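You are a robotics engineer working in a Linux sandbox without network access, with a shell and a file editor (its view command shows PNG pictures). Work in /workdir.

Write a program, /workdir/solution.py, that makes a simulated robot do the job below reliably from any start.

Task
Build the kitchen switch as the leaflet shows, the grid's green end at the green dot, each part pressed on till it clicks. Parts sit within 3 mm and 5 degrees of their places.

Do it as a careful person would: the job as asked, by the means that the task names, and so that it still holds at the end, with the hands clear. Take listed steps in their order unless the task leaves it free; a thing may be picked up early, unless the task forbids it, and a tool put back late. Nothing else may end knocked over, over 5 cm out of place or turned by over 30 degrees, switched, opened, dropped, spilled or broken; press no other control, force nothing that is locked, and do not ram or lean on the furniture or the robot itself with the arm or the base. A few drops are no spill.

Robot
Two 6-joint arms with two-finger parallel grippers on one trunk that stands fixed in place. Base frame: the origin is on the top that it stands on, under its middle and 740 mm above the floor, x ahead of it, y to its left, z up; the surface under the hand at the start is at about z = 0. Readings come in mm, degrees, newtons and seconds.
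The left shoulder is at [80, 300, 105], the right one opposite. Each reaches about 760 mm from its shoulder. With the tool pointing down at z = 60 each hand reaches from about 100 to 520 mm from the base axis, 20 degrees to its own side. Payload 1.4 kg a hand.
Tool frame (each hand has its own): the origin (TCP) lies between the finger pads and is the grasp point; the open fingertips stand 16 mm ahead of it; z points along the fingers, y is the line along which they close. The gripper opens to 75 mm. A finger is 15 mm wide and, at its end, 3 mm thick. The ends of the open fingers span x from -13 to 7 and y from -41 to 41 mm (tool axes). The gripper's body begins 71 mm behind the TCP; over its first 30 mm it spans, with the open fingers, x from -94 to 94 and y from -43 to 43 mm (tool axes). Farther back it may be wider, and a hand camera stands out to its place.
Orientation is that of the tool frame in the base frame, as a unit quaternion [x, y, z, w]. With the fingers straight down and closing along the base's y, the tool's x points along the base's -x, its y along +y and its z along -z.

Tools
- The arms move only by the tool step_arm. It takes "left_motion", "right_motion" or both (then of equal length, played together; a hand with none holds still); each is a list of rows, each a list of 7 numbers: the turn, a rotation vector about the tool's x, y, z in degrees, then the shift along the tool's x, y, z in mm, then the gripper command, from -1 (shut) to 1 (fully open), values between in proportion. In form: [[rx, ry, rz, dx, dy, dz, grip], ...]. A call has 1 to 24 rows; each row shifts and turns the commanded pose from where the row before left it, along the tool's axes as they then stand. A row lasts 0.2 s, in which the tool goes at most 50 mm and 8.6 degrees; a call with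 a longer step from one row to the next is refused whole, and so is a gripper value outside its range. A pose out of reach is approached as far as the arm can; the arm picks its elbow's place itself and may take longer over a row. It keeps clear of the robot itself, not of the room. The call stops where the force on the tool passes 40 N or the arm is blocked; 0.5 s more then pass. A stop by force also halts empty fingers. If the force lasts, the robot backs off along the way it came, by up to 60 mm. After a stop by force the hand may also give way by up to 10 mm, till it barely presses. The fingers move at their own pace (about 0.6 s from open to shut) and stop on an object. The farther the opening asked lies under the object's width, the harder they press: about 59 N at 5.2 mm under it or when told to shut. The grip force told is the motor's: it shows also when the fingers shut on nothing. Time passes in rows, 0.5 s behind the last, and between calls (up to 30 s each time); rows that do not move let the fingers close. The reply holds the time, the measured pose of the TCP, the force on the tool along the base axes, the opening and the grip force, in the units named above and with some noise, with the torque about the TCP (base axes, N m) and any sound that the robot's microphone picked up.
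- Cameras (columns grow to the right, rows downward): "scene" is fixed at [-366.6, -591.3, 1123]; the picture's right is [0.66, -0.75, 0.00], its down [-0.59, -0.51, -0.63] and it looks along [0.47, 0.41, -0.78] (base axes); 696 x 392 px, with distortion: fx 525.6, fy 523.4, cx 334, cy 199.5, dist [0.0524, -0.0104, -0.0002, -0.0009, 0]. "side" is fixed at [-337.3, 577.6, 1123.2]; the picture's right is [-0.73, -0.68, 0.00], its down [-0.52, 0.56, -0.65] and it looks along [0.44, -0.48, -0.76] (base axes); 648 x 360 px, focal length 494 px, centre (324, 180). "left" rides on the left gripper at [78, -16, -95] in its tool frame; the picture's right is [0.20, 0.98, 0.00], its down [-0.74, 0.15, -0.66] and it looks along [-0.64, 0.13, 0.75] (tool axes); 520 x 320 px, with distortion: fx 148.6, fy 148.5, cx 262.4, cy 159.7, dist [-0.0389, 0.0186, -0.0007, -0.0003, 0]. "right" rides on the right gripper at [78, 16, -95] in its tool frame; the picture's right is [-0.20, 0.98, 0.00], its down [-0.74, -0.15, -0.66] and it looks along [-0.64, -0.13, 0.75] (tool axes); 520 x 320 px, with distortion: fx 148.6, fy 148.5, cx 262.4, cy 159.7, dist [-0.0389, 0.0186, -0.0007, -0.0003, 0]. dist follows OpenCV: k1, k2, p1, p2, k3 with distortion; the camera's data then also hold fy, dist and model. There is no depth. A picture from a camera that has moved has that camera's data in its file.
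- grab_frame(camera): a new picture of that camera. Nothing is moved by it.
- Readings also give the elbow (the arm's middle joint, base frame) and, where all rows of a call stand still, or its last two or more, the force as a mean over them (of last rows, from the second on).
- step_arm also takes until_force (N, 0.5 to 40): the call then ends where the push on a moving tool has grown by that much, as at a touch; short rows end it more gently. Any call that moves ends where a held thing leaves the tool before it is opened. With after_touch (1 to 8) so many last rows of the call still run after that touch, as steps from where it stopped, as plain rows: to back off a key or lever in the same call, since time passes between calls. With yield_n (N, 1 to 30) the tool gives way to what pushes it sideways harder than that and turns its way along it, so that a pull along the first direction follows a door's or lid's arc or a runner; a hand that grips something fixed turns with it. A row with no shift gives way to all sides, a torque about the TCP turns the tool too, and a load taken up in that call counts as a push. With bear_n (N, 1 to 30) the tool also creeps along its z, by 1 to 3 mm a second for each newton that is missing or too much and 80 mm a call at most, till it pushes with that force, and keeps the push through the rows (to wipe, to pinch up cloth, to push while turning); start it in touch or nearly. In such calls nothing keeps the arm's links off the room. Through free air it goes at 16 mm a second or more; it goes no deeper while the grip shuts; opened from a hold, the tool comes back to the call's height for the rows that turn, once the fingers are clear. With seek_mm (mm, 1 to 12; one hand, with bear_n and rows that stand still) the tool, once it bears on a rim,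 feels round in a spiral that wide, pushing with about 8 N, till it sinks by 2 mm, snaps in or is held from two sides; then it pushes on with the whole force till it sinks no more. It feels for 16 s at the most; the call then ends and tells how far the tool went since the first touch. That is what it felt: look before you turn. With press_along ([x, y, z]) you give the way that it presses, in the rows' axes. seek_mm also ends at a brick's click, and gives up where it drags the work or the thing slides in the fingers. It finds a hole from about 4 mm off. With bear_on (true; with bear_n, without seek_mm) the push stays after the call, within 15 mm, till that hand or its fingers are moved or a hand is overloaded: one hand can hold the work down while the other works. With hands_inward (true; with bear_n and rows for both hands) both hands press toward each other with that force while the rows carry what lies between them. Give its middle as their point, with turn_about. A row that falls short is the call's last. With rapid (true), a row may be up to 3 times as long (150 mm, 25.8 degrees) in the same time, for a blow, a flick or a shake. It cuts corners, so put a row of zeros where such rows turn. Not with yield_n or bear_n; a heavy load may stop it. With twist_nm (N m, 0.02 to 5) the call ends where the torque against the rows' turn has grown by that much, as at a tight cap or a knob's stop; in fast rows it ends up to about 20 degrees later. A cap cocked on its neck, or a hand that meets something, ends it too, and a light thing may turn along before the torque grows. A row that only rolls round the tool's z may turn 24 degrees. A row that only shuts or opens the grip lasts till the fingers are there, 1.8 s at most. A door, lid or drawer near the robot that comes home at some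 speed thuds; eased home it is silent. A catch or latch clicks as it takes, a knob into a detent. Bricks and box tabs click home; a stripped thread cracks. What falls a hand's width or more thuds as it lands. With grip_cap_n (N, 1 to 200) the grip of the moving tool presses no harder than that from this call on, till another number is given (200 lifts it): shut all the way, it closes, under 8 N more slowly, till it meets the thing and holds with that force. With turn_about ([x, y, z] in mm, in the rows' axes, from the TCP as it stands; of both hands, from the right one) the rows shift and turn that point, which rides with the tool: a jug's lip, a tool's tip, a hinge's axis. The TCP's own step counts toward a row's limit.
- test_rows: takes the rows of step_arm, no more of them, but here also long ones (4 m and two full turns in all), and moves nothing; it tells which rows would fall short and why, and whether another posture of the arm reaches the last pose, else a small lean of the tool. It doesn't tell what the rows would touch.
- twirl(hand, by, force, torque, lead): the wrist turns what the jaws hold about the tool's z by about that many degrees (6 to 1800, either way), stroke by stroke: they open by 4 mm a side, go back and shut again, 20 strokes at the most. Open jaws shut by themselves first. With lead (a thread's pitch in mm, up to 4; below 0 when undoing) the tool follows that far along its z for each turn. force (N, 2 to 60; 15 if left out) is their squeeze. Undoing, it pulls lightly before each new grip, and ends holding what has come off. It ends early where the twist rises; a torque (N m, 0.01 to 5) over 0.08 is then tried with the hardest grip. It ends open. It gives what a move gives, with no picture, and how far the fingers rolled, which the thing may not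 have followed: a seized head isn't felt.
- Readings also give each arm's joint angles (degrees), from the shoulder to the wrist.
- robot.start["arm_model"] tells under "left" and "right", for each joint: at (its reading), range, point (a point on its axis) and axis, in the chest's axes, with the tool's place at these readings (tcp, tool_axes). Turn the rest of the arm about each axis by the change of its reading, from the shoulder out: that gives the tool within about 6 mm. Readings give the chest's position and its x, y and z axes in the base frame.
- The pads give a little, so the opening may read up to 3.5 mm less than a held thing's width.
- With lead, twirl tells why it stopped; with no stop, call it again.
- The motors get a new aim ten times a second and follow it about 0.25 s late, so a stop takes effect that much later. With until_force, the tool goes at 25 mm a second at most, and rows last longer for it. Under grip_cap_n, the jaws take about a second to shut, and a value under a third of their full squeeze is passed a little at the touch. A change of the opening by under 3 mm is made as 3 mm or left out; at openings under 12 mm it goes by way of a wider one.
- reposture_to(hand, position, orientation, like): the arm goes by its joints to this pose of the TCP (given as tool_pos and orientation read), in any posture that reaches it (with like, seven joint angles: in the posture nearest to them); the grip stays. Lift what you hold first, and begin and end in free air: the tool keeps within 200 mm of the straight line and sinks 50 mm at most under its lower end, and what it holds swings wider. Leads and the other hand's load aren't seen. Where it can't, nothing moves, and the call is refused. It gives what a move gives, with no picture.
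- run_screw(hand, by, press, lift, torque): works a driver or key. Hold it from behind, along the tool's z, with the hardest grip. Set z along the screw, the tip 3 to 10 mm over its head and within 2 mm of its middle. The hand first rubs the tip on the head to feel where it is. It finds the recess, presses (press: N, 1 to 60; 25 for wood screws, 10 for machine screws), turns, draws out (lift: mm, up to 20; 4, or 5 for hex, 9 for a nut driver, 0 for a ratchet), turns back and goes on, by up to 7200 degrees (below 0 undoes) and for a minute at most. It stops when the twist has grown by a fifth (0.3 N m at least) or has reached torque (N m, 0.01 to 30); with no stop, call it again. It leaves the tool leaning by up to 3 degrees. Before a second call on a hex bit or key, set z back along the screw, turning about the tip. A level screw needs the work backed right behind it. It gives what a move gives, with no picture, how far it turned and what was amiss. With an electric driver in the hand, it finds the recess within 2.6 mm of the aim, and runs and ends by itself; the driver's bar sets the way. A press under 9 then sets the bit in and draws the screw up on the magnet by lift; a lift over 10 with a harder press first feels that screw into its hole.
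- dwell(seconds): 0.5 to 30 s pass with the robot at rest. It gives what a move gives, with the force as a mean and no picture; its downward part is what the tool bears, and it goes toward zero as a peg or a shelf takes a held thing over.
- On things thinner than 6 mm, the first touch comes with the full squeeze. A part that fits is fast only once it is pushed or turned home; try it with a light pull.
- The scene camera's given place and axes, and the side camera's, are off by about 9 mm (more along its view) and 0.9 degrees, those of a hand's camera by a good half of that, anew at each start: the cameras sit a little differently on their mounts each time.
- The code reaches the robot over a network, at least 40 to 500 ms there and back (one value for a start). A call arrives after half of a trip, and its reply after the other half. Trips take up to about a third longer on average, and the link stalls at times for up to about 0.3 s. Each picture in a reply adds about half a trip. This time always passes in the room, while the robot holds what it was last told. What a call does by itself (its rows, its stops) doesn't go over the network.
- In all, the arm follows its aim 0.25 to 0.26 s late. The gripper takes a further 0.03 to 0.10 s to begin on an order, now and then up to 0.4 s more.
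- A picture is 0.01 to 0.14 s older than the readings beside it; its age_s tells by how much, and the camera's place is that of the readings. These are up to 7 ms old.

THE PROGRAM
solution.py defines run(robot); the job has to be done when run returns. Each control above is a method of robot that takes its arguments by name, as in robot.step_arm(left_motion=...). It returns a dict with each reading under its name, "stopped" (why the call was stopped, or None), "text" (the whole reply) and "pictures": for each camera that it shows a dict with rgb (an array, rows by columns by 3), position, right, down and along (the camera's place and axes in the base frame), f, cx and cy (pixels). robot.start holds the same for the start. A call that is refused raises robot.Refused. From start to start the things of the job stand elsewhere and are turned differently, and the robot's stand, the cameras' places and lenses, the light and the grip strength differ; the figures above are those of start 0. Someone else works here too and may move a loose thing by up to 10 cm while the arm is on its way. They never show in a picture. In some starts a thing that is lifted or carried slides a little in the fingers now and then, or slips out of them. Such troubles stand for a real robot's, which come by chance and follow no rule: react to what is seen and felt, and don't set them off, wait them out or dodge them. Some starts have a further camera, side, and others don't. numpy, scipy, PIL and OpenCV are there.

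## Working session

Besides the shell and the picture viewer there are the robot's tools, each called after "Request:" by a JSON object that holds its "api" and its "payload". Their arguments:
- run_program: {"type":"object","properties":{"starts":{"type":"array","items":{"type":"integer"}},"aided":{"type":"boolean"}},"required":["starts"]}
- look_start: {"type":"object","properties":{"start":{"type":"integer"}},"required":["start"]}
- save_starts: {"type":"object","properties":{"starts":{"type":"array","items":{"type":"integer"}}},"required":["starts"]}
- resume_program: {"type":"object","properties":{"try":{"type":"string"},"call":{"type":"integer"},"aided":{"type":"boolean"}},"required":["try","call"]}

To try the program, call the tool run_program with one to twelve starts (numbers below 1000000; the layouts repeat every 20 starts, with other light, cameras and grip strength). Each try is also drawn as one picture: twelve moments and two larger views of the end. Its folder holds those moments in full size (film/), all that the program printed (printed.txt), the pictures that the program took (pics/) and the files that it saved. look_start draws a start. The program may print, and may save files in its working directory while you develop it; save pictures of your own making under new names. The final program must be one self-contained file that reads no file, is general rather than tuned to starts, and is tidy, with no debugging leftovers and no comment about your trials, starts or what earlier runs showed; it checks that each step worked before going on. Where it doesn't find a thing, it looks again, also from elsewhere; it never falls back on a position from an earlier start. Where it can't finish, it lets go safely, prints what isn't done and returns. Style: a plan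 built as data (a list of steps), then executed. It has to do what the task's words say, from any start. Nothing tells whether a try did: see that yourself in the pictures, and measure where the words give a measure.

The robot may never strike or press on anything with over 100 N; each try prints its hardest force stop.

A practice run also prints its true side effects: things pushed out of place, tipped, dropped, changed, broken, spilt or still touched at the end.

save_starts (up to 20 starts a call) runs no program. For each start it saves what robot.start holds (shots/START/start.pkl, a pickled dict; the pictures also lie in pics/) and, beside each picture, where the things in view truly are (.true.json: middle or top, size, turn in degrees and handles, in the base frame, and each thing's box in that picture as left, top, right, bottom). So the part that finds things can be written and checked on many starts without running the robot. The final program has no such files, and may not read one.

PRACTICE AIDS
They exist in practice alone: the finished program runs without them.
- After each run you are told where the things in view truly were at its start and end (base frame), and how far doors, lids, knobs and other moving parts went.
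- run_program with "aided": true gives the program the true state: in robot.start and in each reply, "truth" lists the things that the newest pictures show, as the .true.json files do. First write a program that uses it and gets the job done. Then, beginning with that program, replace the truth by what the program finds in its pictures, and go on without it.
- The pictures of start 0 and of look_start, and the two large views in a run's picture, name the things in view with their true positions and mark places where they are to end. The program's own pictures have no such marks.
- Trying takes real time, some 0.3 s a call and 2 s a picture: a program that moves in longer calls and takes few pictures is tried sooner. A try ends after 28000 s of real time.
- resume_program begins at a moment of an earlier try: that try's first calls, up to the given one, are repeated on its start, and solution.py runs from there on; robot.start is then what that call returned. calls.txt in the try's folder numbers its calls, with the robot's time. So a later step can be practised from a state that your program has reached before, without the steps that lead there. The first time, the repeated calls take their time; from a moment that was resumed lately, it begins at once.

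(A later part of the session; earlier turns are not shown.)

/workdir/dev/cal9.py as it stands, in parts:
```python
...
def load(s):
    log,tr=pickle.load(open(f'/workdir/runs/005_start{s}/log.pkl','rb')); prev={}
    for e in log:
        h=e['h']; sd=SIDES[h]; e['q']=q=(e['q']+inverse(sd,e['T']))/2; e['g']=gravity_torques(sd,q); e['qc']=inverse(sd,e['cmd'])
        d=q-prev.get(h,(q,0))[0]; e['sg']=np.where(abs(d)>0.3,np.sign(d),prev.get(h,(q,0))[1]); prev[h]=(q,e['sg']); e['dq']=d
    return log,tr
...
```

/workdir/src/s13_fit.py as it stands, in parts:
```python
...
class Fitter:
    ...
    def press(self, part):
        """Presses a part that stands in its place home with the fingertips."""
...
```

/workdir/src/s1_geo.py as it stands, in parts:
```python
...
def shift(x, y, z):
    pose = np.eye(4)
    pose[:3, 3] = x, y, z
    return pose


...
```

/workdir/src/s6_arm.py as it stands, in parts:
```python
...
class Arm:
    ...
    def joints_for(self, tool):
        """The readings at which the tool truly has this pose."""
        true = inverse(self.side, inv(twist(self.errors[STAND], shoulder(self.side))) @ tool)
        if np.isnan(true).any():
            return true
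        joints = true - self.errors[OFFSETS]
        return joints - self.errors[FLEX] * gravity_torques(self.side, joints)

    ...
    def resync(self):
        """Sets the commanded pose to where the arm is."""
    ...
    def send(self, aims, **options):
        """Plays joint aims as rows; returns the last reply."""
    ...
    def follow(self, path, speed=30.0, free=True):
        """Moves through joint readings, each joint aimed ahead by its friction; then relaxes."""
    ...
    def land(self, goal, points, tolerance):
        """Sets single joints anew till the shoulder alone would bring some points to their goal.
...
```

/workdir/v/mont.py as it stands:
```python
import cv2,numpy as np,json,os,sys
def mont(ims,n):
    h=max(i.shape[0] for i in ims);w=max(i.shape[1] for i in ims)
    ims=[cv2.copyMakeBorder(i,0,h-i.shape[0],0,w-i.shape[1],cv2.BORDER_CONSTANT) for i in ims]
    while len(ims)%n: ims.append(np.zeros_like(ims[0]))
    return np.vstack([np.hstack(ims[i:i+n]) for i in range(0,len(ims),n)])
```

```bash
cd /workdir; cut -c1-170 runs/012_start1/notes.txt | awk '!/>> This is the picture|>> The picture/' | head -190
```

```text
   0 STEP survey None
   8    >> taken
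  10    >> taken
  12    >> taken
  16    >> taken
  18    >> taken
  20    >> taken
  22    >> taken
  25    >> taken
  27    >> taken
  29    >> taken
  32    >> taken
  34    >> taken
  37    >> taken
  40    >> taken
  43    >> taken
  46    >> taken
  48    >> taken
  50    >> taken
  52    >> taken
  55    >> taken
  57    >> taken
  59    >> taken
  61    >> taken
  63    >> taken
  64 board 0.17305913430354072
  66    >> taken
  68    >> taken
  70    >> taken
  72    >> taken
  74    >> taken
  76    >> taken
  78    >> taken
  80    >> taken
  82    >> taken
  85    >> taken
  88    >> taken
  91    >> taken
  94    >> taken
  96    >> taken
  98    >> taken
 100    >> taken
 103    >> taken
 105    >> taken
 107    >> taken
 109    >> taken
 112    >> taken
 113 board 0.4883686145699888
 113 leaflet 0.5198952134174224
 113   recognised grid 0.23 (array([390.05, 265.5 ,  15.09]), 0)
 113   recognised cover 0.49 (array([223.11, 246.53,  17.2 ]), 0)
 113   recognised dimmer 0.35 (array([ 241.49, -412.16,   22.01]), 87)
 113   recognised black switch 0.35 (array([ 449.73, -417.55,   20.01]), 87)
 113   recognised red switch 0.27 (array([ 437.02, -282.82,   20.89]), 87)
 113   recognised fuse module 0.40 (array([ 341.84, -426.38,   21.46]), 87)
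 113   recognised fuse carrier 0.45 (array([ 289.18, -346.73,   16.9 ]), 77)
 113   recognised knob 0.66 (array([ 234.71, -310.39,   17.35]), 2)
 113 STEP fit grid
 115    >> taken
 117    >> taken
 120    >> taken
 122    >> taken
 124    >> taken
 124   recognised grid 0.21 (array([390.87, 265.55,  15.42]), 1)
 124   plan 1.31 l+0(z8 o64) l+0(z40 o64)
 128    >> taken
 128    spot 0.24 0.56 0.96 [ 0.27 -0.13  0.3  -0.18  0.24 -0.2 ]
 132    land 2 0.44
 135    >> taken
 135    spot 0.29 0.26 1.00 [-0.02 -0.02 -0.2  -0.01 -0.57  0.2 ]
 135    miss [ 1.27  1.01 -1.4 ]
 136    opening 47.0 48.1
 138    >> taken
 138    grasp 0.25 0.93 [-1.01 -0.78 -0.51 -1.29  1.34  0.07] 47.0
 138   plan 1.99 l+7(z47 o64) l+1(z0 o64) l+0(z0 o64) l+0(z40 o64)
 140    >> taken
 140    grasp 0.32 0.93 [ 0.1  -0.03 -0.18  0.17 -0.35  0.04] 47.0
 140    land 0 0.79
 141    put down [-0.13  1.06 -0.65  0.63 -0.35  0.14] -0.6523591789016763
 146    >> taken
 148    >> taken
 150    >> taken
 153    >> taken
 155    >> taken
 155   recognised grid 0.22 (array([448.78, 401.79,   6.71]), 0)
 155   plan 1.24 l+0(z0 o64) l+0(z40 o64)
 159    >> taken
 159    spot 0.28 0.90 0.96 [-0.13 -0.09 -0.5  -1.18 -0.03 -0.08]
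 161    land 1 0.12
 164    >> taken
 164    spot 0.29 0.80 1.00 [ 0.62  0.26  0.64  0.86 -0.4   0.01]
 164    miss [-0.05 -0.29  1.76]
 165    land 0 0.56
 168    >> taken
 168    spot 0.31 0.84 1.00 [-0.01  0.09 -0.12  0.35 -0.05  0.05]
 168    miss [ 0.01 -0.58  2.7 ]
 169    land 0 0.73
 172    >> taken
 172    spot 0.29 0.89 1.00 [-0.36 -0.2   0.14 -0.15 -0.05 -0.01]
 172    miss [ 0.1  -0.7   3.83]
 173 TROUBLE the fingers didn't get round the grid
 173 STEP fit grid
 175    >> taken
 178    >> taken
 180    >> taken
 182    >> taken
 185    >> taken
 185   recognised grid 0.23 (array([448.89, 401.58,   6.51]), 1)
 185   plan 1.31 l+0(z0 o64) l+0(z40 o64)
 188    >> taken
 188    spot 0.29 0.56 0.97 [ 0.53  0.11  0.05  0.43 -0.42  0.07]
 188    land 0 0.31
 191    >> taken
 191    spot 0.31 0.81 1.00 [-0.83  0.08 -0.13  0.09  0.08 -0.11]
 191    miss [0.75 0.37 0.91]
 192    opening 47.0 48.1
 194    >> taken
 194    grasp 0.31 0.93 [-0.86 -0.86 -0.73 -0.4   0.88  0.14] 47.0
 194   plan 0.50 l+7(z40 o64) l+0(z40 o64)
 197    >> taken
 197    grasp 0.24 0.93 [ 0.33  0.22  0.44  1.31 -0.41 -0.13] 47.0
 197    block 0.57 [ 0.11 -0.48  0.04  0.01  0.01  0.02]
 209    land 6 0.40
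 210    peck 0.0 0.0 [ 0.5   0.07  0.14 -0.75 -0.21 -0.1 ] lead [-0.29  2.   -0.59  0.19 -0.18 -0.02]
 211    >> taken
 211    grasp 0.34 0.92 [ 0.26  0.09  0.38 -0.22 -0.34 -0.07] 47.0
 211    block 0.65 [ 1.36 -0.45 -0.71  0.09 -0.1  -0.08]
 211    SEEN [-0.39  0.19  1.26 -1.04 -0.44 -0.06]
 212    slid [-0.13  0.41  0.22 -0.16  0.15 -0.22] lead [-0.28 -0.   -0.21 -0.08 -0.33  0.05]
 213     push 4 [228.34 -67.14  62.46] [-0.8  1.5  3.3] [ 0.11  0.13  0.11 -0.09  0.11 -0.  ]
 214     push 8 [228.64 -67.32  61.63] [-0.2  1.4  7.9] [ 0.06  0.29  0.11 -0.18  0.09  0.02]
 215     push 12 [228.57 -67.17  61.01] [ 0.7  2.  11.8] [ 0.05  0.39  0.1  -0.15  0.08  0.02]
 216     push 16 [228.57 -67.09  59.68] [ 1.1  1.1 15.5] [ 0.01  0.58  0.14 -0.2   0.01  0.  ]
 217     push 20 [228.24 -67.16  59.24] [ 1.3  1.1 20.6] [ 0.05  0.62  0.18 -0.23 -0.05  0.01]
 218    >> heard: snap
 218     push 24 [227.34 -67.37  58.08] [ 0.9  1.9 24.8] [-0.15  0.74  0.33 -0.37 -0.79 -0.37]
 219     push 28 [226.9  -66.41  56.39] [ 2.2 -2.1 28.4] [-0.14  0.85  0.59 -0.41 -0.76 -0.37]
 229    >> taken
 229    block 0.79 [-0.45 -0.58  0.41  0.05  0.16 -0.01]
 231    land 1 0.42
 232    touch [ 0.94  0.3  -0.86  0.14  0.16  1.21] lead [-0.08  1.17  0.1  -0.29 -0.41 -0.31]
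 233     push 4 [251.   -76.42  69.57] [-1.4 -0.6  4.5] [ 0.07  0.05 -0.01  0.06 -0.   -0.01]
 234     push 8 [250.32 -76.41  69.4 ] [-0.3 -1.1  9. ] [ 0.15  0.05  0.01  0.13 -0.08  0.02]
 235     push 12 [250.5  -76.9   69.05] [-0.3 -1.6 13.8] [ 0.03  0.19 -0.06  0.26 -0.08  0.02]
 236     push 16 [250.53 -77.29  68.8 ] [-1.1  0.1 17. ] [ 0.01  0.26 -0.07  0.34 -0.03  0.01]
 237     push 20 [250.02 -77.61  67.93] [ 0.  -0.1 22. ] [ 0.08  0.44 -0.07  0.45 -0.03 -0.  ]
 238     push 24 [249.11 -79.02  65.44] [ 0.6  0.7 23. ] [0.13 0.77 0.19 0.51 0.02 0.01]
 239     push 28 [248.95 -80.1   64.18] [-0.7  1.  26.7] [ 0.06  1.02  0.22  0.68  0.09 -0.07]
 240     push 32 [248.87 -80.13  63.92] [ 0.6  0.9 30.7] [ 0.07  1.06  0.24  0.66  0.08 -0.07]
 241     push 36 [248.62 -80.35  63.76] [ 1.4  1.1 34.6] [0.11 1.12 0.21 0.75 0.09 0.01]
 242     push 40 [248.53 -80.37  63.56] [ 0.5  1.9 39.6] [ 0.15  1.15  0.23  0.77  0.12 -0.08]
 243    >> stops so far: 1, the hardest at 42 N
 243    >> stopped in row 3 (right hand): the force on the tool passed its limit at 42 N (the readings are from after the stop); the commanded pose is now the measured on
 244    >> stops so far: 1, the hardest at 42 N
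 245    >> stops so far: 1, the hardest at 42 N
 245    pressed [ 0.63  0.66 -0.8  -0.08  0.25  1.05]
 246    >> stops so far: 1, the hardest at 42 N
 247    >> stops so far: 1, the hardest at 42 N
 248    >> stops so far: 1, the hardest at 42 N
 249    >> taken
 250    >> stops so far: 1, the hardest at 42 N
 251    >> taken
 252    >> stops so far: 1, the hardest at 42 N
 253    >> taken
 254    >> stops so far: 1, the hardest at 42 N
 255    >> taken
 255   CONFIRM grid 0.47 [-0.01 -0.16  0.46  0.61  0.03 -0.15] block [ 0.76 -0.47 -0.2  -0.13  0.08  0.01] clicks 0
 255 STEP fit dimmer
 256    >> stops so far: 1, the hardest at 42 N
 257    >> taken
 258    >> stops so far: 1, the hardest at 42 N
 259    >> taken
 260    >> stops so far: 1, the hardest at 42 N
 261    >> taken
 262    >> stops so far: 1, the hardest at 42 N
 263    >> stops so far: 1, the hardest at 42 N
 264    >> taken
 265    >> stops so far: 1, the hardest at 42 N
 266    >> taken
 266   recognised dimmer 0.28 (array([ 241.85, -412.08,   22.01]), 87)
 266   plan 3.37 r+0(z10 o46) r+0(z9 o46) r-45(z9 o46) r+42(z29 o46)
 267    >> stops so far: 1, the hardest at 42 N
 268    >> stops so far: 1, the hardest at 42 N
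 269    >> taken
 269    spot 0.45 0.63 1.00 [ 0.55 -0.74  0.87 -0.86  1.35  0.56]
 269    land 0 0.57
 270    >> stops so far: 1, the hardest at 42 N
 271    >> stops so far: 1, the hardest at 42 N
 272    >> taken
 272    spot 0.43 0.44 1.00 [-0.09 -0.36 -0.43  0.02  0.62  0.15]
```

```bash
cd /workdir; cat > dev/n <<'E'
#!/bin/bash
# n run start [from] [to] [exclude-regex]
cut -c1-170 /workdir/runs/$1_start$2/notes.txt | grep -Ev ">> taken|stops so far|${5:-zzzz}" | awk -v a=${3:-0} -v b=${4:-99999} '$1>=a && $1<=b' | sed -E 's/ +/ /g; s/\[ /[/g; s/ \]/]/g; s/array//g'
E
chmod +x dev/n; dev/n 012 1 272; echo; dev/n 012 4 100 9999 "recognised"
```

```text
 272 spot 0.43 0.44 1.00 [-0.09 -0.36 -0.43 0.02 0.62 0.15]
 272 miss [1.71 0.34 -0.17]
 273 opening 29.0 29.7
 275 grasp 0.28 0.49 [-0.08 -0.13 -0.01 -0.05 0.55 0.11] 29.0
 275 plan 2.86 r-15(z59 o46) r-2(z9 o46) r-45(z9 o46) r+42(z29 o46)
 277 grasp 0.34 0.50 [0.16 0.04 -0.11 -0.69 -1.14 0.69] 29.0
 277 land 0 0.45
 278 put down [1.7 -0.29 0.42 -0.8 -1.28 0.49] 1.719117417070354
 294 recognised dimmer 0.47 (([270.79, -399.56, 22.27]), 86)
 294 plan 2.14 r-44(z11 o46) r+42(z29 o46)
 297 spot 0.43 0.00 1.00 [0.2 0.26 2.47 0.12 -0.07 -0.29]
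 299 land 1 0.95
 302 spot 0.42 0.04 1.00 [-0.04 -1.36 -0.2 -1.68 -1.99 0.09]
 302 miss [2.9 -0.08 -0.07]
 307 land 2 0.40
 310 spot 0.43 0.01 1.00 [-0.94 0.14 -0.56 -0.51 2.25 0.11]
 310 miss [4.15 -1.58 -0.35]
 313 land 1 0.61
 316 spot 0.41 0.00 1.00 [-0.27 -0.73 -1.26 1.29 0.6 -0.19]
 316 miss [2.71 0.21 0.12]
 317 opening 29.3 29.7
 319 grasp 0.35 0.53 [1.4 -0.11 -1.69 -1.03 -1.37 0.15] 29.3
 319 plan 1.22 r-49(z55 o46) r+40(z29 o46)
 322 grasp 0.33 0.53 [0.1 -0.12 1.65 -0.06 0.03 -0.22] 29.3
 322 block 0.62 [0.11 -1.02 0.38 -0.07 -0.07 -0.04]
 330 land 4 0.37
 331 peck 0.0 0.0 [-0.3 1.37 19.93 1.26 -0.09 -0.04] lead [-0.04 1.46 -0.13 -0.31 -0.27 0.04]
 332 grasp 0.32 0.54 [0.18 -0.18 2.16 0.28 0.75 0.14] 29.3
 332 block 0.53 [-0.62 -0.7 0.14 0.24 -0.31 -0.23]
 332 SEEN [0.92 1.12 22.47 1.22 0.9 0.29]
 333 slid [-0.3 1.12 14.8 -0.13 2.41 0.87] lead [-0.93 1.47 0.15 -2.11 -2.46 -0.24]
 334 push 4 [275.61 -88.45 85.28] [-1.8 0. 6.3] [0.05 -0.07 0.06 0.12 -0.13 -0.02]
 341 block 0.74 [-0.42 0.46 0.39 0.18 0.13 0.16]
 341 land 0 0.89
 342 touch [1.45 -1.87 -8.97 1.61 0.47 0.36] lead [0.19 2.47 0.38 -0.26 -0.27 0.13]
 343 push 4 [284.88 -90.59 91.18] [-1.8 -0.3 6.2] [-0.04 -0.02 0.02 0.04 -0.05 -0.01]
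 344 push 8 [284.53 -90.88 90.84] [-1. 0.1 11.8] [-0.03 0.08 -0.03 0.19 -0.07 -0.01]
 345 push 12 [284.36 -91.2 89.87] [-1.1 1.2 13.5] [-0.01 0.29 -0.04 0.28 -0.03 -0.01]
 346 push 16 [284.02 -91.71 88.56] [-0.5 0.3 16.1] [-0.03 0.58 -0.07 0.45 -0.04 -0.01]
 347 push 20 [284.1 -91.63 85.04] [-0.9 0.5 17.5] [-0.01 1.35 -0.12 0.44 -0.01 -0.]
 348 >> heard: snap
 348 push 24 [283.5 -92.47 80.9] [-0.3 2.9 21.] [-0.03 1.82 0.3 0.11 -0.03 -0.01]
 349 push 28 [282.53 -93.72 77.81] [-0.5 2. 23.7] [-0.02 2.27 0.5 0.22 -0.02 0.]
 350 push 32 [282.49 -93.83 77.15] [0.6 1.8 27.3] [-0. 2.45 0.47 0.28 0.02 0.01]
 351 push 36 [282.39 -94.17 76.94] [1.1 2.2 31.1] [-0. 2.49 0.47 0.38 0.08 -0.04]
 352 push 40 [282.19 -94.27 76.67] [2.8 3.2 35.] [0.03 2.54 0.48 0.42 0.08 -0.03]
 353 push 44 [282.24 -94.82 76.41] [2.9 2.8 38.7] [-0.01 2.59 0.5 0.48 0.17 -0.04]
 354 pressed [1.76 -1.42 -0.42 0.19 0.2 0.27]
 365 CONFIRM dimmer 0.35 [0.12 0.94 1.56 -0.37 -0.99 0.43] block [-0.14 0.03 0.23 0.13 0.01 0.04] clicks 0

 106 board 0.32463630649458597
 154 board 0.4050200813643277
 154 leaflet 0.36919692587215874
 154 STEP fit grid
 166 plan 1.21 l+7(z0 o64) l+0(z40 o64)
 169 spot 0.37 0.80 0.96 [1.27 0.73 -0.68 1.26 0.19 -0.08]
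 171 land 1 0.52
 174 spot 0.32 0.88 0.99 [-0.04 -0.01 -0.15 0.37 -0.12 0.]
 174 miss [0.72 -1.25 -0.21]
 175 opening 47.1 48.1
 177 grasp 0.27 0.93 [-0.42 0.01 0.29 -0.28 0.17 -0.24] 47.1
 177 plan 0.75 l+9(z40 o64) l+0(z40 o64)
 180 grasp 0.48 0.92 [-0.49 -0.14 0.67 -1.22 0.24 0.03] 47.1
 180 block 0.63 [0.58 -0.16 0.2 0.09 0.08 -0.04]
 188 land 4 0.53
 189 peck 0.0 0.0 [-0.27 0.09 1. -0.33 0.28 -0.06] lead [-0. 1.86 -0.57 0.44 0.02 0.28]
 190 grasp 0.53 0.93 [-0.02 0.07 0.15 -0.04 0.1 0.09] 47.1
 190 block 0.56 [0.25 0.08 -0.47 0.07 0.07 -0.06]
 190 SEEN [0.03 -0.1 1.81 -0.36 0.38 0.04]
 191 slid [0.01 -0.16 1.69 -0.33 0.15 0.11] lead [0.12 0.32 -0.47 0.22 0.27 0.31]
 192 push 4 [294.06 54.89 61.9] [-0.7 0.9 5.1] [0.04 0.13 0.04 -0.1 0. 0.02]
 193 push 8 [294.32 55.22 61.31] [-1.7 2.3 8.7] [-0.08 0.18 0.11 -0.18 0.03 -0.02]
 194 push 12 [294.5 55.34 60.79] [-2.1 2.7 12.2] [-0.06 0.25 0.13 -0.23 0.11 -0.02]
 195 push 16 [294.26 55.32 60.22] [-1.8 1.6 15.9] [0.02 0.35 0.15 -0.22 0.13 0.01]
 196 push 20 [294.23 55.37 59.74] [-0.7 3.4 19.9] [0.01 0.39 0.2 -0.28 0.11 0.]
 197 push 24 [294.54 55.48 59.07] [-1.8 3.3 24.3] [-0.1 0.48 0.23 -0.36 0.11 0.01]
 198 push 28 [293.98 55.7 56.36] [-2.1 2.7 26.6] [-0.01 0.96 0.26 -0.33 0.12 -0.]
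 205 block 0.64 [0.32 -0.22 0.17 0.18 0.09 -0.12]
 205 land 0 0.58
 206 touch [1.52 0.34 -2.08 0.38 -0.57 0.12] lead [-0.18 2.04 -0.88 0.47 -0.25 0.25]
 207 push 4 [292.9 55.42 70.35] [-0.8 0.4 5.1] [0.13 0.06 0. -0.04 0.15 0.]
 208 push 8 [292.99 55.74 69.91] [-1.4 -0.2 8.6] [0.05 0.11 0.03 -0.05 0.18 -0.02]
 209 push 12 [293.23 55.81 69.27] [-0.4 0.4 11.9] [0.04 0.23 0.02 -0.09 0.25 -0.03]
 210 >> heard: snap
 210 push 16 [293.02 56.01 67.75] [0. -0.5 16.4] [0.05 0.44 0.11 -0.15 0.27 -0.03]
 211 push 20 [293.14 55.71 67.22] [-0.2 0.6 21.4] [0.12 0.53 0.1 -0.22 0.28 0.]
 212 push 24 [293.26 55.86 66.88] [-1.1 0.7 24.4] [0.07 0.58 0.12 -0.25 0.29 -0.02]
 213 push 28 [292.45 56.65 63.51] [-0.3 0.5 26.7] [0.11 1.05 0.3 -0.25 0.35 0.03]
 214 push 32 [291.97 57.27 61.44] [-1.7 1.9 29.9] [0.08 1.3 0.49 -0.31 0.37 0.02]
 215 push 36 [291.84 57.34 60.92] [0. 0.6 35.1] [0.12 1.36 0.53 -0.34 0.39 -0.01]
 216 push 40 [291.67 57.42 60.39] [-1.9 2.3 36.1] [0.18 1.43 0.56 -0.35 0.42 0.02]
 217 >> stopped in row 4 (left hand): the force on the tool passed its limit at 42 N (the readings are from after the stop); the commanded pose is now the measured one
 219 pressed [1.78 0.35 -1.16 0.13 -0.33 0.12]
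 230 CONFIRM grid 0.39 [0.81 -0.21 -0.5 -0.04 0.01 0.33] block [-0.74 -0.12 0.23 0.13 -0.11 -0.05] clicks 0
 230 STEP fit dimmer
 244 plan 3.13 r+28(z11 o46) r-57(z9 o46) r+0(z9 o46) r+0(z29 o46)
 248 spot 0.47 0.65 1.00 [0.21 -0.19 0.01 0.47 2.18 1.52]
 250 land 1 0.78
 253 spot 0.55 0.48 1.00 [0.09 0.2 -0.08 -0.2 -0.1 -1.7]
 253 miss [-1.45 0.24 -1.35]
 254 opening 29.7 29.7
 256 grasp 0.42 0.93 [1.23 1.02 -3.39 5.94 0.71 0.27] 29.7
 256 plan 2.46 r+18(z49 o46) r-55(z9 o46) r+0(z9 o46) r+0(z29 o46)
 258 grasp 0.46 0.89 [-1.24 0.36 -0.21 0.96 0.26 -1.55] 29.5
 258 land 0 1.29
 259 put down [-3.31 -1.44 1.15 0.76 0.74 -1.64] 1.1457091539970605
 273 plan 1.00 r+0(z13 o46) r+0(z29 o46)
 277 spot 0.47 0.32 1.00 [-1.08 1.45 -0.63 -0.28 -0.87 0.24]
 279 land 1 0.25
 282 spot 0.48 0.32 1.00 [0.67 -0.2 -1.12 0.06 0.07 0.08]
 282 miss [-1.84 -1. -0.64]
 283 opening 29.1 29.7
 285 grasp 0.40 0.70 [-0.07 -0.08 -0.8 -0.59 0.29 0.22] 28.9
 285 plan 0.50 r-12(z55 o46) r+0(z29 o46)
 287 grasp 0.36 0.70 [0.07 0.18 -0.06 0.72 -0.62 0.48] 28.9
 287 block 0.52 [1.38 0.06 0.13 0.16 -0.07 -0.03]
 313 land 13 0.15
 314 peck 0.0 0.0 [-0.6 -0.06 17.64 -0.25 0.32 -0.07] lead [-0.06 0.85 0.07 0.2 0.37 -0.13]
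 315 grasp 0.37 0.70 [-0.03 -0.08 -0.52 -0.57 -2.36 0.17] 28.9
 315 block 0.58 [0.81 -0.33 -0.29 0.08 -0.05 0.03]
 315 SEEN [-0.08 0.18 17.52 -0.75 -2.05 0.05]
 316 slid [-0.79 0.16 11.97 0.46 -0.37 -0.03] lead [-0.12 0.47 1.72 -1.6 0.24 -0.2]
 317 push 4 [253.92 48.35 84.78] [-1.8 -2. 1.9] [-0.06 0.05 0. 0.04 0.07 0.02]
 318 push 8 [253.92 48.36 84.22] [-0.3 -0.4 5.5] [-0.01 0.09 0.05 -0.02 0.18 -0.01]
 319 push 12 [254.08 48.22 81.6] [-1.6 -1. 10.7] [-0.04 0.47 0.12 -0.12 0.17 -0.08]
 320 push 16 [254.04 48.24 80.97] [-0.3 0.3 14.6] [-0.01 0.54 0.15 -0.16 0.2 -0.11]
 321 push 20 [254.38 48.12 79.81] [-1. 0.2 16.3] [-0.06 0.65 0.24 -0.29 0.18 -0.26]
 322 push 24 [254.23 48.14 77.48] [-2.5 -3. 20.3] [0.02 0.99 0.24 -0.36 0.27 -0.59]
 323 push 28 [254.46 47.97 73.5] [-3.4 -0.9 22.8] [-0.01 1.58 0.25 -0.43 0.28 -0.6]
 331 block 0.57 [1.73 0.94 0.68 0.19 0.14 0.15]
 335 land 2 0.18
 336 touch [-0.09 0.43 -2.33 -0.68 -1.23 -0.18] lead [-0.08 1.67 -0.11 -0.17 0.11 0.12]
 337 push 4 [258.66 50.54 84.86] [-1.8 1.1 5.3] [0.05 0.01 -0. -0.03 0.05 0.08]
 338 push 8 [258.67 50.75 84.31] [-1.7 0.5 7.2] [0.08 0.1 0.02 -0.01 0.13 0.09]
 339 push 12 [258.65 50.58 83.46] [-1.2 1.5 11.9] [0.02 0.22 0.08 -0.16 -0. 0.01]
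 340 >> heard: snap
 340 push 16 [258.29 50.71 81.5] [-1.3 1.7 14.4] [-0. 0.59 0.11 -0.11 -0.11 -0.]
 341 push 20 [258.18 50.49 81.04] [-0.4 2.6 17.7] [0.11 0.74 0.03 -0.04 -0.07 0.06]
 342 push 24 [258.27 50.5 80.6] [-1.6 1.4 21.4] [0.12 0.78 0.07 -0.12 -0.03 0.06]
 343 push 28 [257.41 51.57 78.94] [0.4 1.3 24.9] [0.1 0.86 0.41 -0.16 -0. 0.1]
 344 push 32 [257.19 52.08 75.83] [-0.9 -0.2 29.3] [0.05 1.38 0.51 -0.22 0.02 0.08]
 345 push 36 [257.26 52.02 75.24] [0.1 -0.4 32.9] [0.07 1.5 0.49 -0.23 0.04 0.09]
 346 push 40 [257.04 52.14 74.88] [-1. 0.9 34.9] [0.1 1.52 0.56 -0.28 0.03 0.]
 347 push 44 [257.12 52.3 74.19] [-1. 0.8 38.] [0.06 1.62 0.6 -0.32 0.04 -0.02]
 348 pressed [0.55 0.24 0.07 -1.02 -0.72 -0.08]
 359 CONFIRM dimmer 0.29 [-1.45 -0.08 3.45 -0.37 -0.07 -0.32] block [0.74 0.09 -0.05 0.22 0.11 0.12] clicks 0
```

```bash
cd /workdir; cat > dev/m.py <<'E'
import sys,glob,cv2;sys.path[:0]=['/workdir/v']
from mont import mont
# m.py run start cols size pattern...
run,s,cols,size=sys.argv[1],sys.argv[2],int(sys.argv[3]),int(sys.argv[4]); F=[]
for p in sys.argv[5:]: F+=sorted(glob.glob(f'/workdir/runs/{run}_start{s}/shots/*{p}*.jpg'))
I=[cv2.imread(f) for f in F]; I=[cv2.resize(i,None,fx=size/400,fy=size/400,interpolation=cv2.INTER_AREA) for i in I]
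cv2.imwrite('/workdir/v/a.png',mont(I,cols)); print(len(F))
E
ls runs/012_start1/shots | tr '\n' ' '; python3 dev/m.py 012 1 3 400 0135 0138 0172 0211_peck 0255_confirm0 02[78]?_grasp 03[0-9]?_hover 03??_peck
```

```text
0124_inspect0.jpg 0124_inspect1.jpg 0124_inspect2.jpg 0128_spot0.jpg 0135_spot0.jpg 0138_grasp0.jpg 0140_grasp0.jpg 0155_inspect0.jpg 0155_inspect1.jpg 0155_inspect2.jpg 0159_spot0.jpg 0164_spot0.jpg 0168_spot0.jpg 0172_spot0.jpg 0185_inspect0.jpg 0185_inspect1.jpg 0185_inspect2.jpg 0188_spot0.jpg 0191_spot0.jpg 0194_grasp0.jpg 0197_grasp0.jpg 0197_hover0.jpg 0211_grasp0.jpg 0211_peck0.jpg 0255_confirm0.jpg 0255_confirm1.jpg 0266_inspect0.jpg 0266_inspect1.jpg 0266_inspect2.jpg 0269_spot0.jpg 0272_spot0.jpg 0275_grasp0.jpg 0277_grasp0.jpg 0294_inspect0.jpg 0294_inspect1.jpg 0294_inspect2.jpg 0297_spot0.jpg 0302_spot0.jpg 0310_spot0.jpg 0316_spot0.jpg 0319_grasp0.jpg 0322_grasp0.jpg 0322_hover0.jpg 0332_grasp0.jpg 0332_peck0.jpg 0365_confirm0.jpg 0365_confirm1.jpg 9
```

View /workdir/v/a.png

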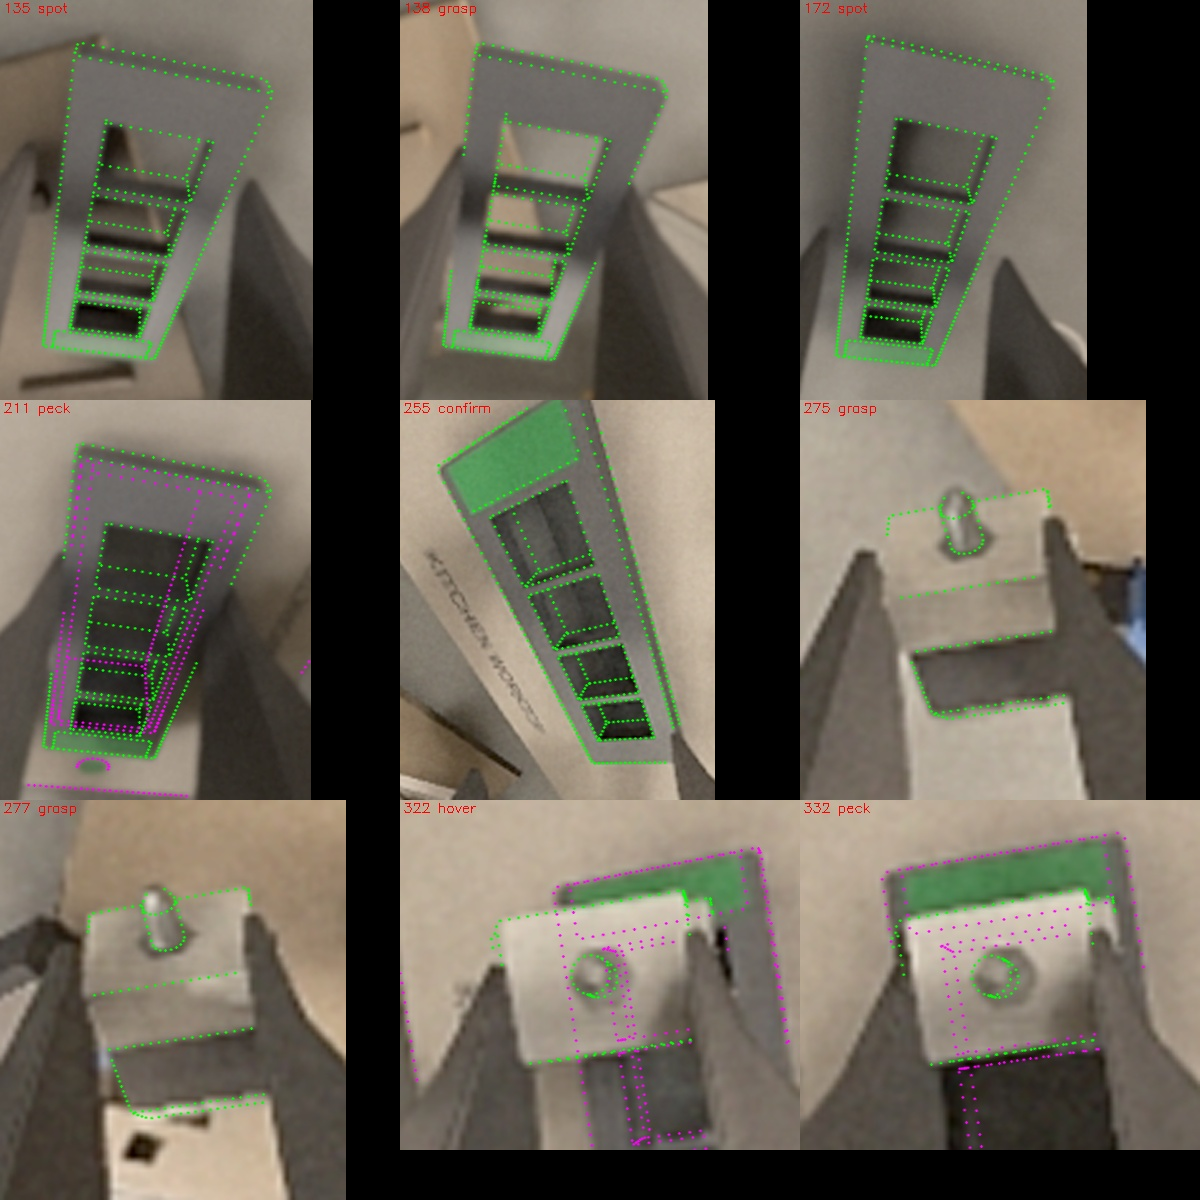

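```bash
cd /workdir
cat > solution.py <<'E'
import os; os.environ['OMP_NUM_THREADS']=os.environ['OPENBLAS_NUM_THREADS']='1'
import sys,pickle,time;sys.path[:0]=['/workdir/src','/workdir/dev']
from s9_survey import *
def run(robot):
    arms=[Arm(robot,h) for h in SIDES]; rnd=np.random.default_rng(0); L=[]
    for A in arms: A.resync()
    A=arms[1]; q0=A.joints_for(shift(370,-330,130)@DOWNWARD); A.follow([q0]); F=USUAL_FRICTION
    for mask,cfgs in ((SHOULDER,[(7,[.1,.25,.45,.65,.82,.94,1]),(7,[.2,.55,.87,1]),(7,[.3,.65,1]),(2.5,[.5,1])]),(1-SHOULDER,[(1.2,[.25,.75,1]),(1.2,[1]),(2.2,[1]),(2.2,[.5,1])])):
        for run,prof in cfgs:
            for i in range(9):
                q=A.joints*(1-mask)+mask*(q0+rnd.uniform(-.3,.3,6)); b=q-mask*(run+F)
                A.send([(b+A.aim)/2,b,b]+[q+mask*(F-run*(1-p)) for p in prof]+[q+mask*F]*2+[q]); L.append((mask[1],run,len(prof),A.joints-q))
    pickle.dump(L,open('log.pkl','wb'))
E
```

```text
(no output)
```

Request:
{"api": "run_program", "payload": {"starts": [1,4], "aided": true}}

```text
start 1: the program ran to its end; ended at 201 s after 75 calls; force stops 0; side effects: none; picture: runs/013_start1/film.png
truly, at the start (base frame, mm): switch mounting block middle [244.0, -83.0, 23.0], turned 154.0 degrees; switch grid middle [388.0, 257.0, 16.0], turned 71.0 degrees; dimmer module middle [227.0, -416.0, 21.0], turned -19.0 degrees; black switch module middle [433.0, -424.0, 20.0], turned -98.0 degrees; red switch module middle [425.0, -290.0, 20.0], turned 41.0 degrees; fuse module middle [327.0, -432.0, 20.0], turned -123.0 degrees; switch cover plate middle [221.0, 241.0, 16.0], turned 44.0 degrees; fuse carrier middle [276.0, -352.0, 16.0], turned 166.0 degrees; dimmer knob middle [222.0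, -314.0, 17.0], turned 29.0 degrees; switch module board middle [331.0, -337.0, 13.0], turned -90.0 degrees; switch frame board middle [292.0, 212.0, 9.0], turned -84.0 degrees; switch leaflet middle [561.0, 8.0, 133.0], turned -88.0 degrees
truly, at the end (base frame, mm): switch mounting block middle [244.0, -83.0, 23.0], turned 154.0 degrees; switch grid middle [388.0, 257.0, 16.0], turned 71.0 degrees; dimmer module middle [227.0, -416.0, 21.0], turned -19.0 degrees; black switch module middle [433.0, -424.0, 20.0], turned -98.0 degrees; red switch module middle [425.0, -290.0, 20.0], turned 41.0 degrees; fuse module middle [327.0, -432.0, 20.0], turned -123.0 degrees; switch cover plate middle [221.0, 241.0, 16.0], turned 44.0 degrees; fuse carrier middle [276.0, -352.0, 16.0], turned 166.0 degrees; dimmer knob middle [222.0, -314.0, 17.0], turned 29.0 degrees; switch module board middle [331.0, -337.0, 13.0], turned -90.0 degrees; switch frame board middle [292.0, 212.0, 9.0], turned -84.0 degrees; switch leaflet middle [561.0, 8.0, 133.0], turned -88.0 degrees

start 4: the program ran to its end; ended at 198 s after 75 calls; force stops 0; side effects: none; picture: runs/013_start4/film.png
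truly, at the start (base frame, mm): switch mounting block middle [230.0, 36.0, 23.0], turned 5.0 degrees; switch grid middle [394.0, 260.0, 14.0], turned -96.0 degrees; dimmer module middle [236.0, -208.0, 21.0], turned 144.0 degrees; black switch module middle [425.0, -105.0, 20.0], turned 150.0 degrees; red switch module middle [373.0, -278.0, 17.0], turned -78.0 degrees; fuse module middle [263.0, -112.0, 20.0], turned 0.0 degrees; switch cover plate middle [270.0, 403.0, 16.0], turned 121.0 degrees; fuse carrier middle [393.0, -165.0, 16.0], turned 77.0 degrees; dimmer knob middle [439.0, -204.0, 17.0], turned 83.0 degrees; switch frame board middle [340.0, 356.0, 9.0], turned -88.0 degrees; switch module board middle [335.0, -168.0, 13.0], turned -86.0 degrees; switch leaflet middle [586.0, 52.0, 133.0], turned -93.0 degrees
truly, at the end (base frame, mm): switch mounting block middle [230.0, 36.0, 23.0], turned 5.0 degrees; switch grid middle [394.0, 260.0, 14.0], turned -96.0 degrees; dimmer module middle [236.0, -208.0, 21.0], turned 144.0 degrees; black switch module middle [425.0, -105.0, 20.0], turned 150.0 degrees; red switch module middle [373.0, -278.0, 17.0], turned -78.0 degrees; fuse module middle [263.0, -112.0, 20.0], turned 0.0 degrees; switch cover plate middle [270.0, 403.0, 16.0], turned 121.0 degrees; fuse carrier middle [393.0, -165.0, 16.0], turned 77.0 degrees; dimmer knob middle [439.0, -204.0, 17.0], turned 83.0 degrees; switch frame board middle [340.0, 356.0, 9.0], turned -88.0 degrees; switch module board middle [335.0, -168.0, 13.0], turned -86.0 degrees; switch leaflet middle [586.0, 52.0, 133.0], turned -93.0 degrees
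```

```bash
cd /workdir; python3 - <<'E'
import pickle,numpy as np
np.set_printoptions(precision=2,suppress=True,linewidth=170)
for s in (1,4):
    L=pickle.load(open(f'runs/013_start{s}/log.pkl','rb'))
    for i in range(0,len(L),9):
        E=np.array([e[3] for e in L[i:i+9]]); print(s,L[i][:3],'mean',E.mean(0),'sd',E.std(0))
    D=pickle.load(open(f'runs/012_start{s}/land.pkl','rb'))
    for j in (0,2,3,4,5): print(' J',j+1,np.array([d[3][j]*-np.sign(d[2][j]) for d in D if d[2][j]]))
E
```

```text
1 (np.float64(1.0), 7, 7) mean [ 0.01 -0.22 -0.03  0.09  0.   -0.  ] sd [0.06 0.11 0.07 0.1  0.03 0.02]
1 (np.float64(1.0), 7, 4) mean [ 0.02 -0.   -0.13  0.26  0.   -0.  ] sd [0.03 0.14 0.09 0.11 0.02 0.02]
1 (np.float64(1.0), 7, 3) mean [-0.02  0.03 -0.27  0.4   0.    0.  ] sd [0.09 0.19 0.12 0.08 0.04 0.02]
1 (np.float64(1.0), 2.5, 2) mean [-0.    0.21 -0.04  0.08  0.   -0.  ] sd [0.05 0.1  0.03 0.09 0.03 0.01]
1 (np.float64(0.0), 1.2, 3) mean [-0.06 -0.   -0.46  0.42  0.14  0.3 ] sd [0.07 0.03 0.13 0.12 0.11 0.06]
1 (np.float64(0.0), 1.2, 1) mean [ 0.03  0.   -0.52  0.52  0.16  0.19] sd [0.06 0.03 0.2  0.11 0.08 0.09]
1 (np.float64(0.0), 2.2, 1) mean [-0.02  0.01 -0.45  0.47  0.16  0.18] sd [0.04 0.03 0.14 0.1  0.09 0.07]
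1 (np.float64(0.0), 2.2, 2) mean [ 0.05  0.   -0.52  0.55  0.18  0.27] sd [0.1  0.02 0.15 0.13 0.11 0.09]
 J 1 [-0.34 -0.13]
 J 3 [ 0.7   0.72  0.27  0.34  0.08 -0.07]
 J 4 [-0.11 -0.24  0.3   0.45  0.26 -0.08]
 J 5 [ 0.08 -0.02  0.12  0.26  0.38  0.2   0.08 -0.19  0.13  0.29  0.04  0.05]
 J 6 [-0.2  -0.08 -0.08  0.01 -0.21  0.01  0.02  0.18  0.32 -0.04]
4 (np.float64(1.0), 7, 7) mean [ 0.03  0.05 -0.    0.01  0.   -0.  ] sd [0.04 0.19 0.03 0.04 0.02 0.02]
4 (np.float64(1.0), 7, 4) mean [ 0.05  0.2  -0.03  0.02 -0.    0.01] sd [0.04 0.17 0.03 0.03 0.03 0.03]
4 (np.float64(1.0), 7, 3) mean [ 0.03  0.28 -0.03  0.04  0.    0.  ] sd [0.03 0.23 0.04 0.05 0.01 0.01]
4 (np.float64(1.0), 2.5, 2) mean [ 0.    0.22 -0.02  0.   -0.    0.  ] sd [0.02 0.16 0.02 0.04 0.02 0.02]
4 (np.float64(0.0), 1.2, 3) mean [ 0.13  0.01 -0.37  0.26  0.03  0.35] sd [0.05 0.01 0.11 0.14 0.08 0.07]
4 (np.float64(0.0), 1.2, 1) mean [ 0.09  0.   -0.16  0.19 -0.07  0.19] sd [0.09 0.02 0.14 0.13 0.06 0.12]
4 (np.float64(0.0), 2.2, 1) mean [ 0.16  0.   -0.36  0.23 -0.08  0.27] sd [0.05 0.02 0.23 0.18 0.07 0.12]
4 (np.float64(0.0), 2.2, 2) mean [ 0.16  0.01 -0.45  0.35 -0.04  0.28] sd [0.07 0.04 0.3  0.19 0.05 0.14]
 J 1 [-0.05]
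 J 3 [ 0.22  0.45 -0.05 -0.96 -0.81 -0.86 -0.64 -0.59 -0.15  0.07  0.47  0.42 -0.23 -0.23  0.17  0.02]
 J 4 [0.08 0.03]
 J 5 [ 0.19  0.15  0.16  0.06  0.07 -0.01  0.21  0.01  0.18  0.18 -0.05  0.03]
 J 6 [-0.05 -0.11 -0.05 -0.08  0.12 -0.14  0.25 -0.3  -0.1  -0.06 -0.16 -0.02]
```

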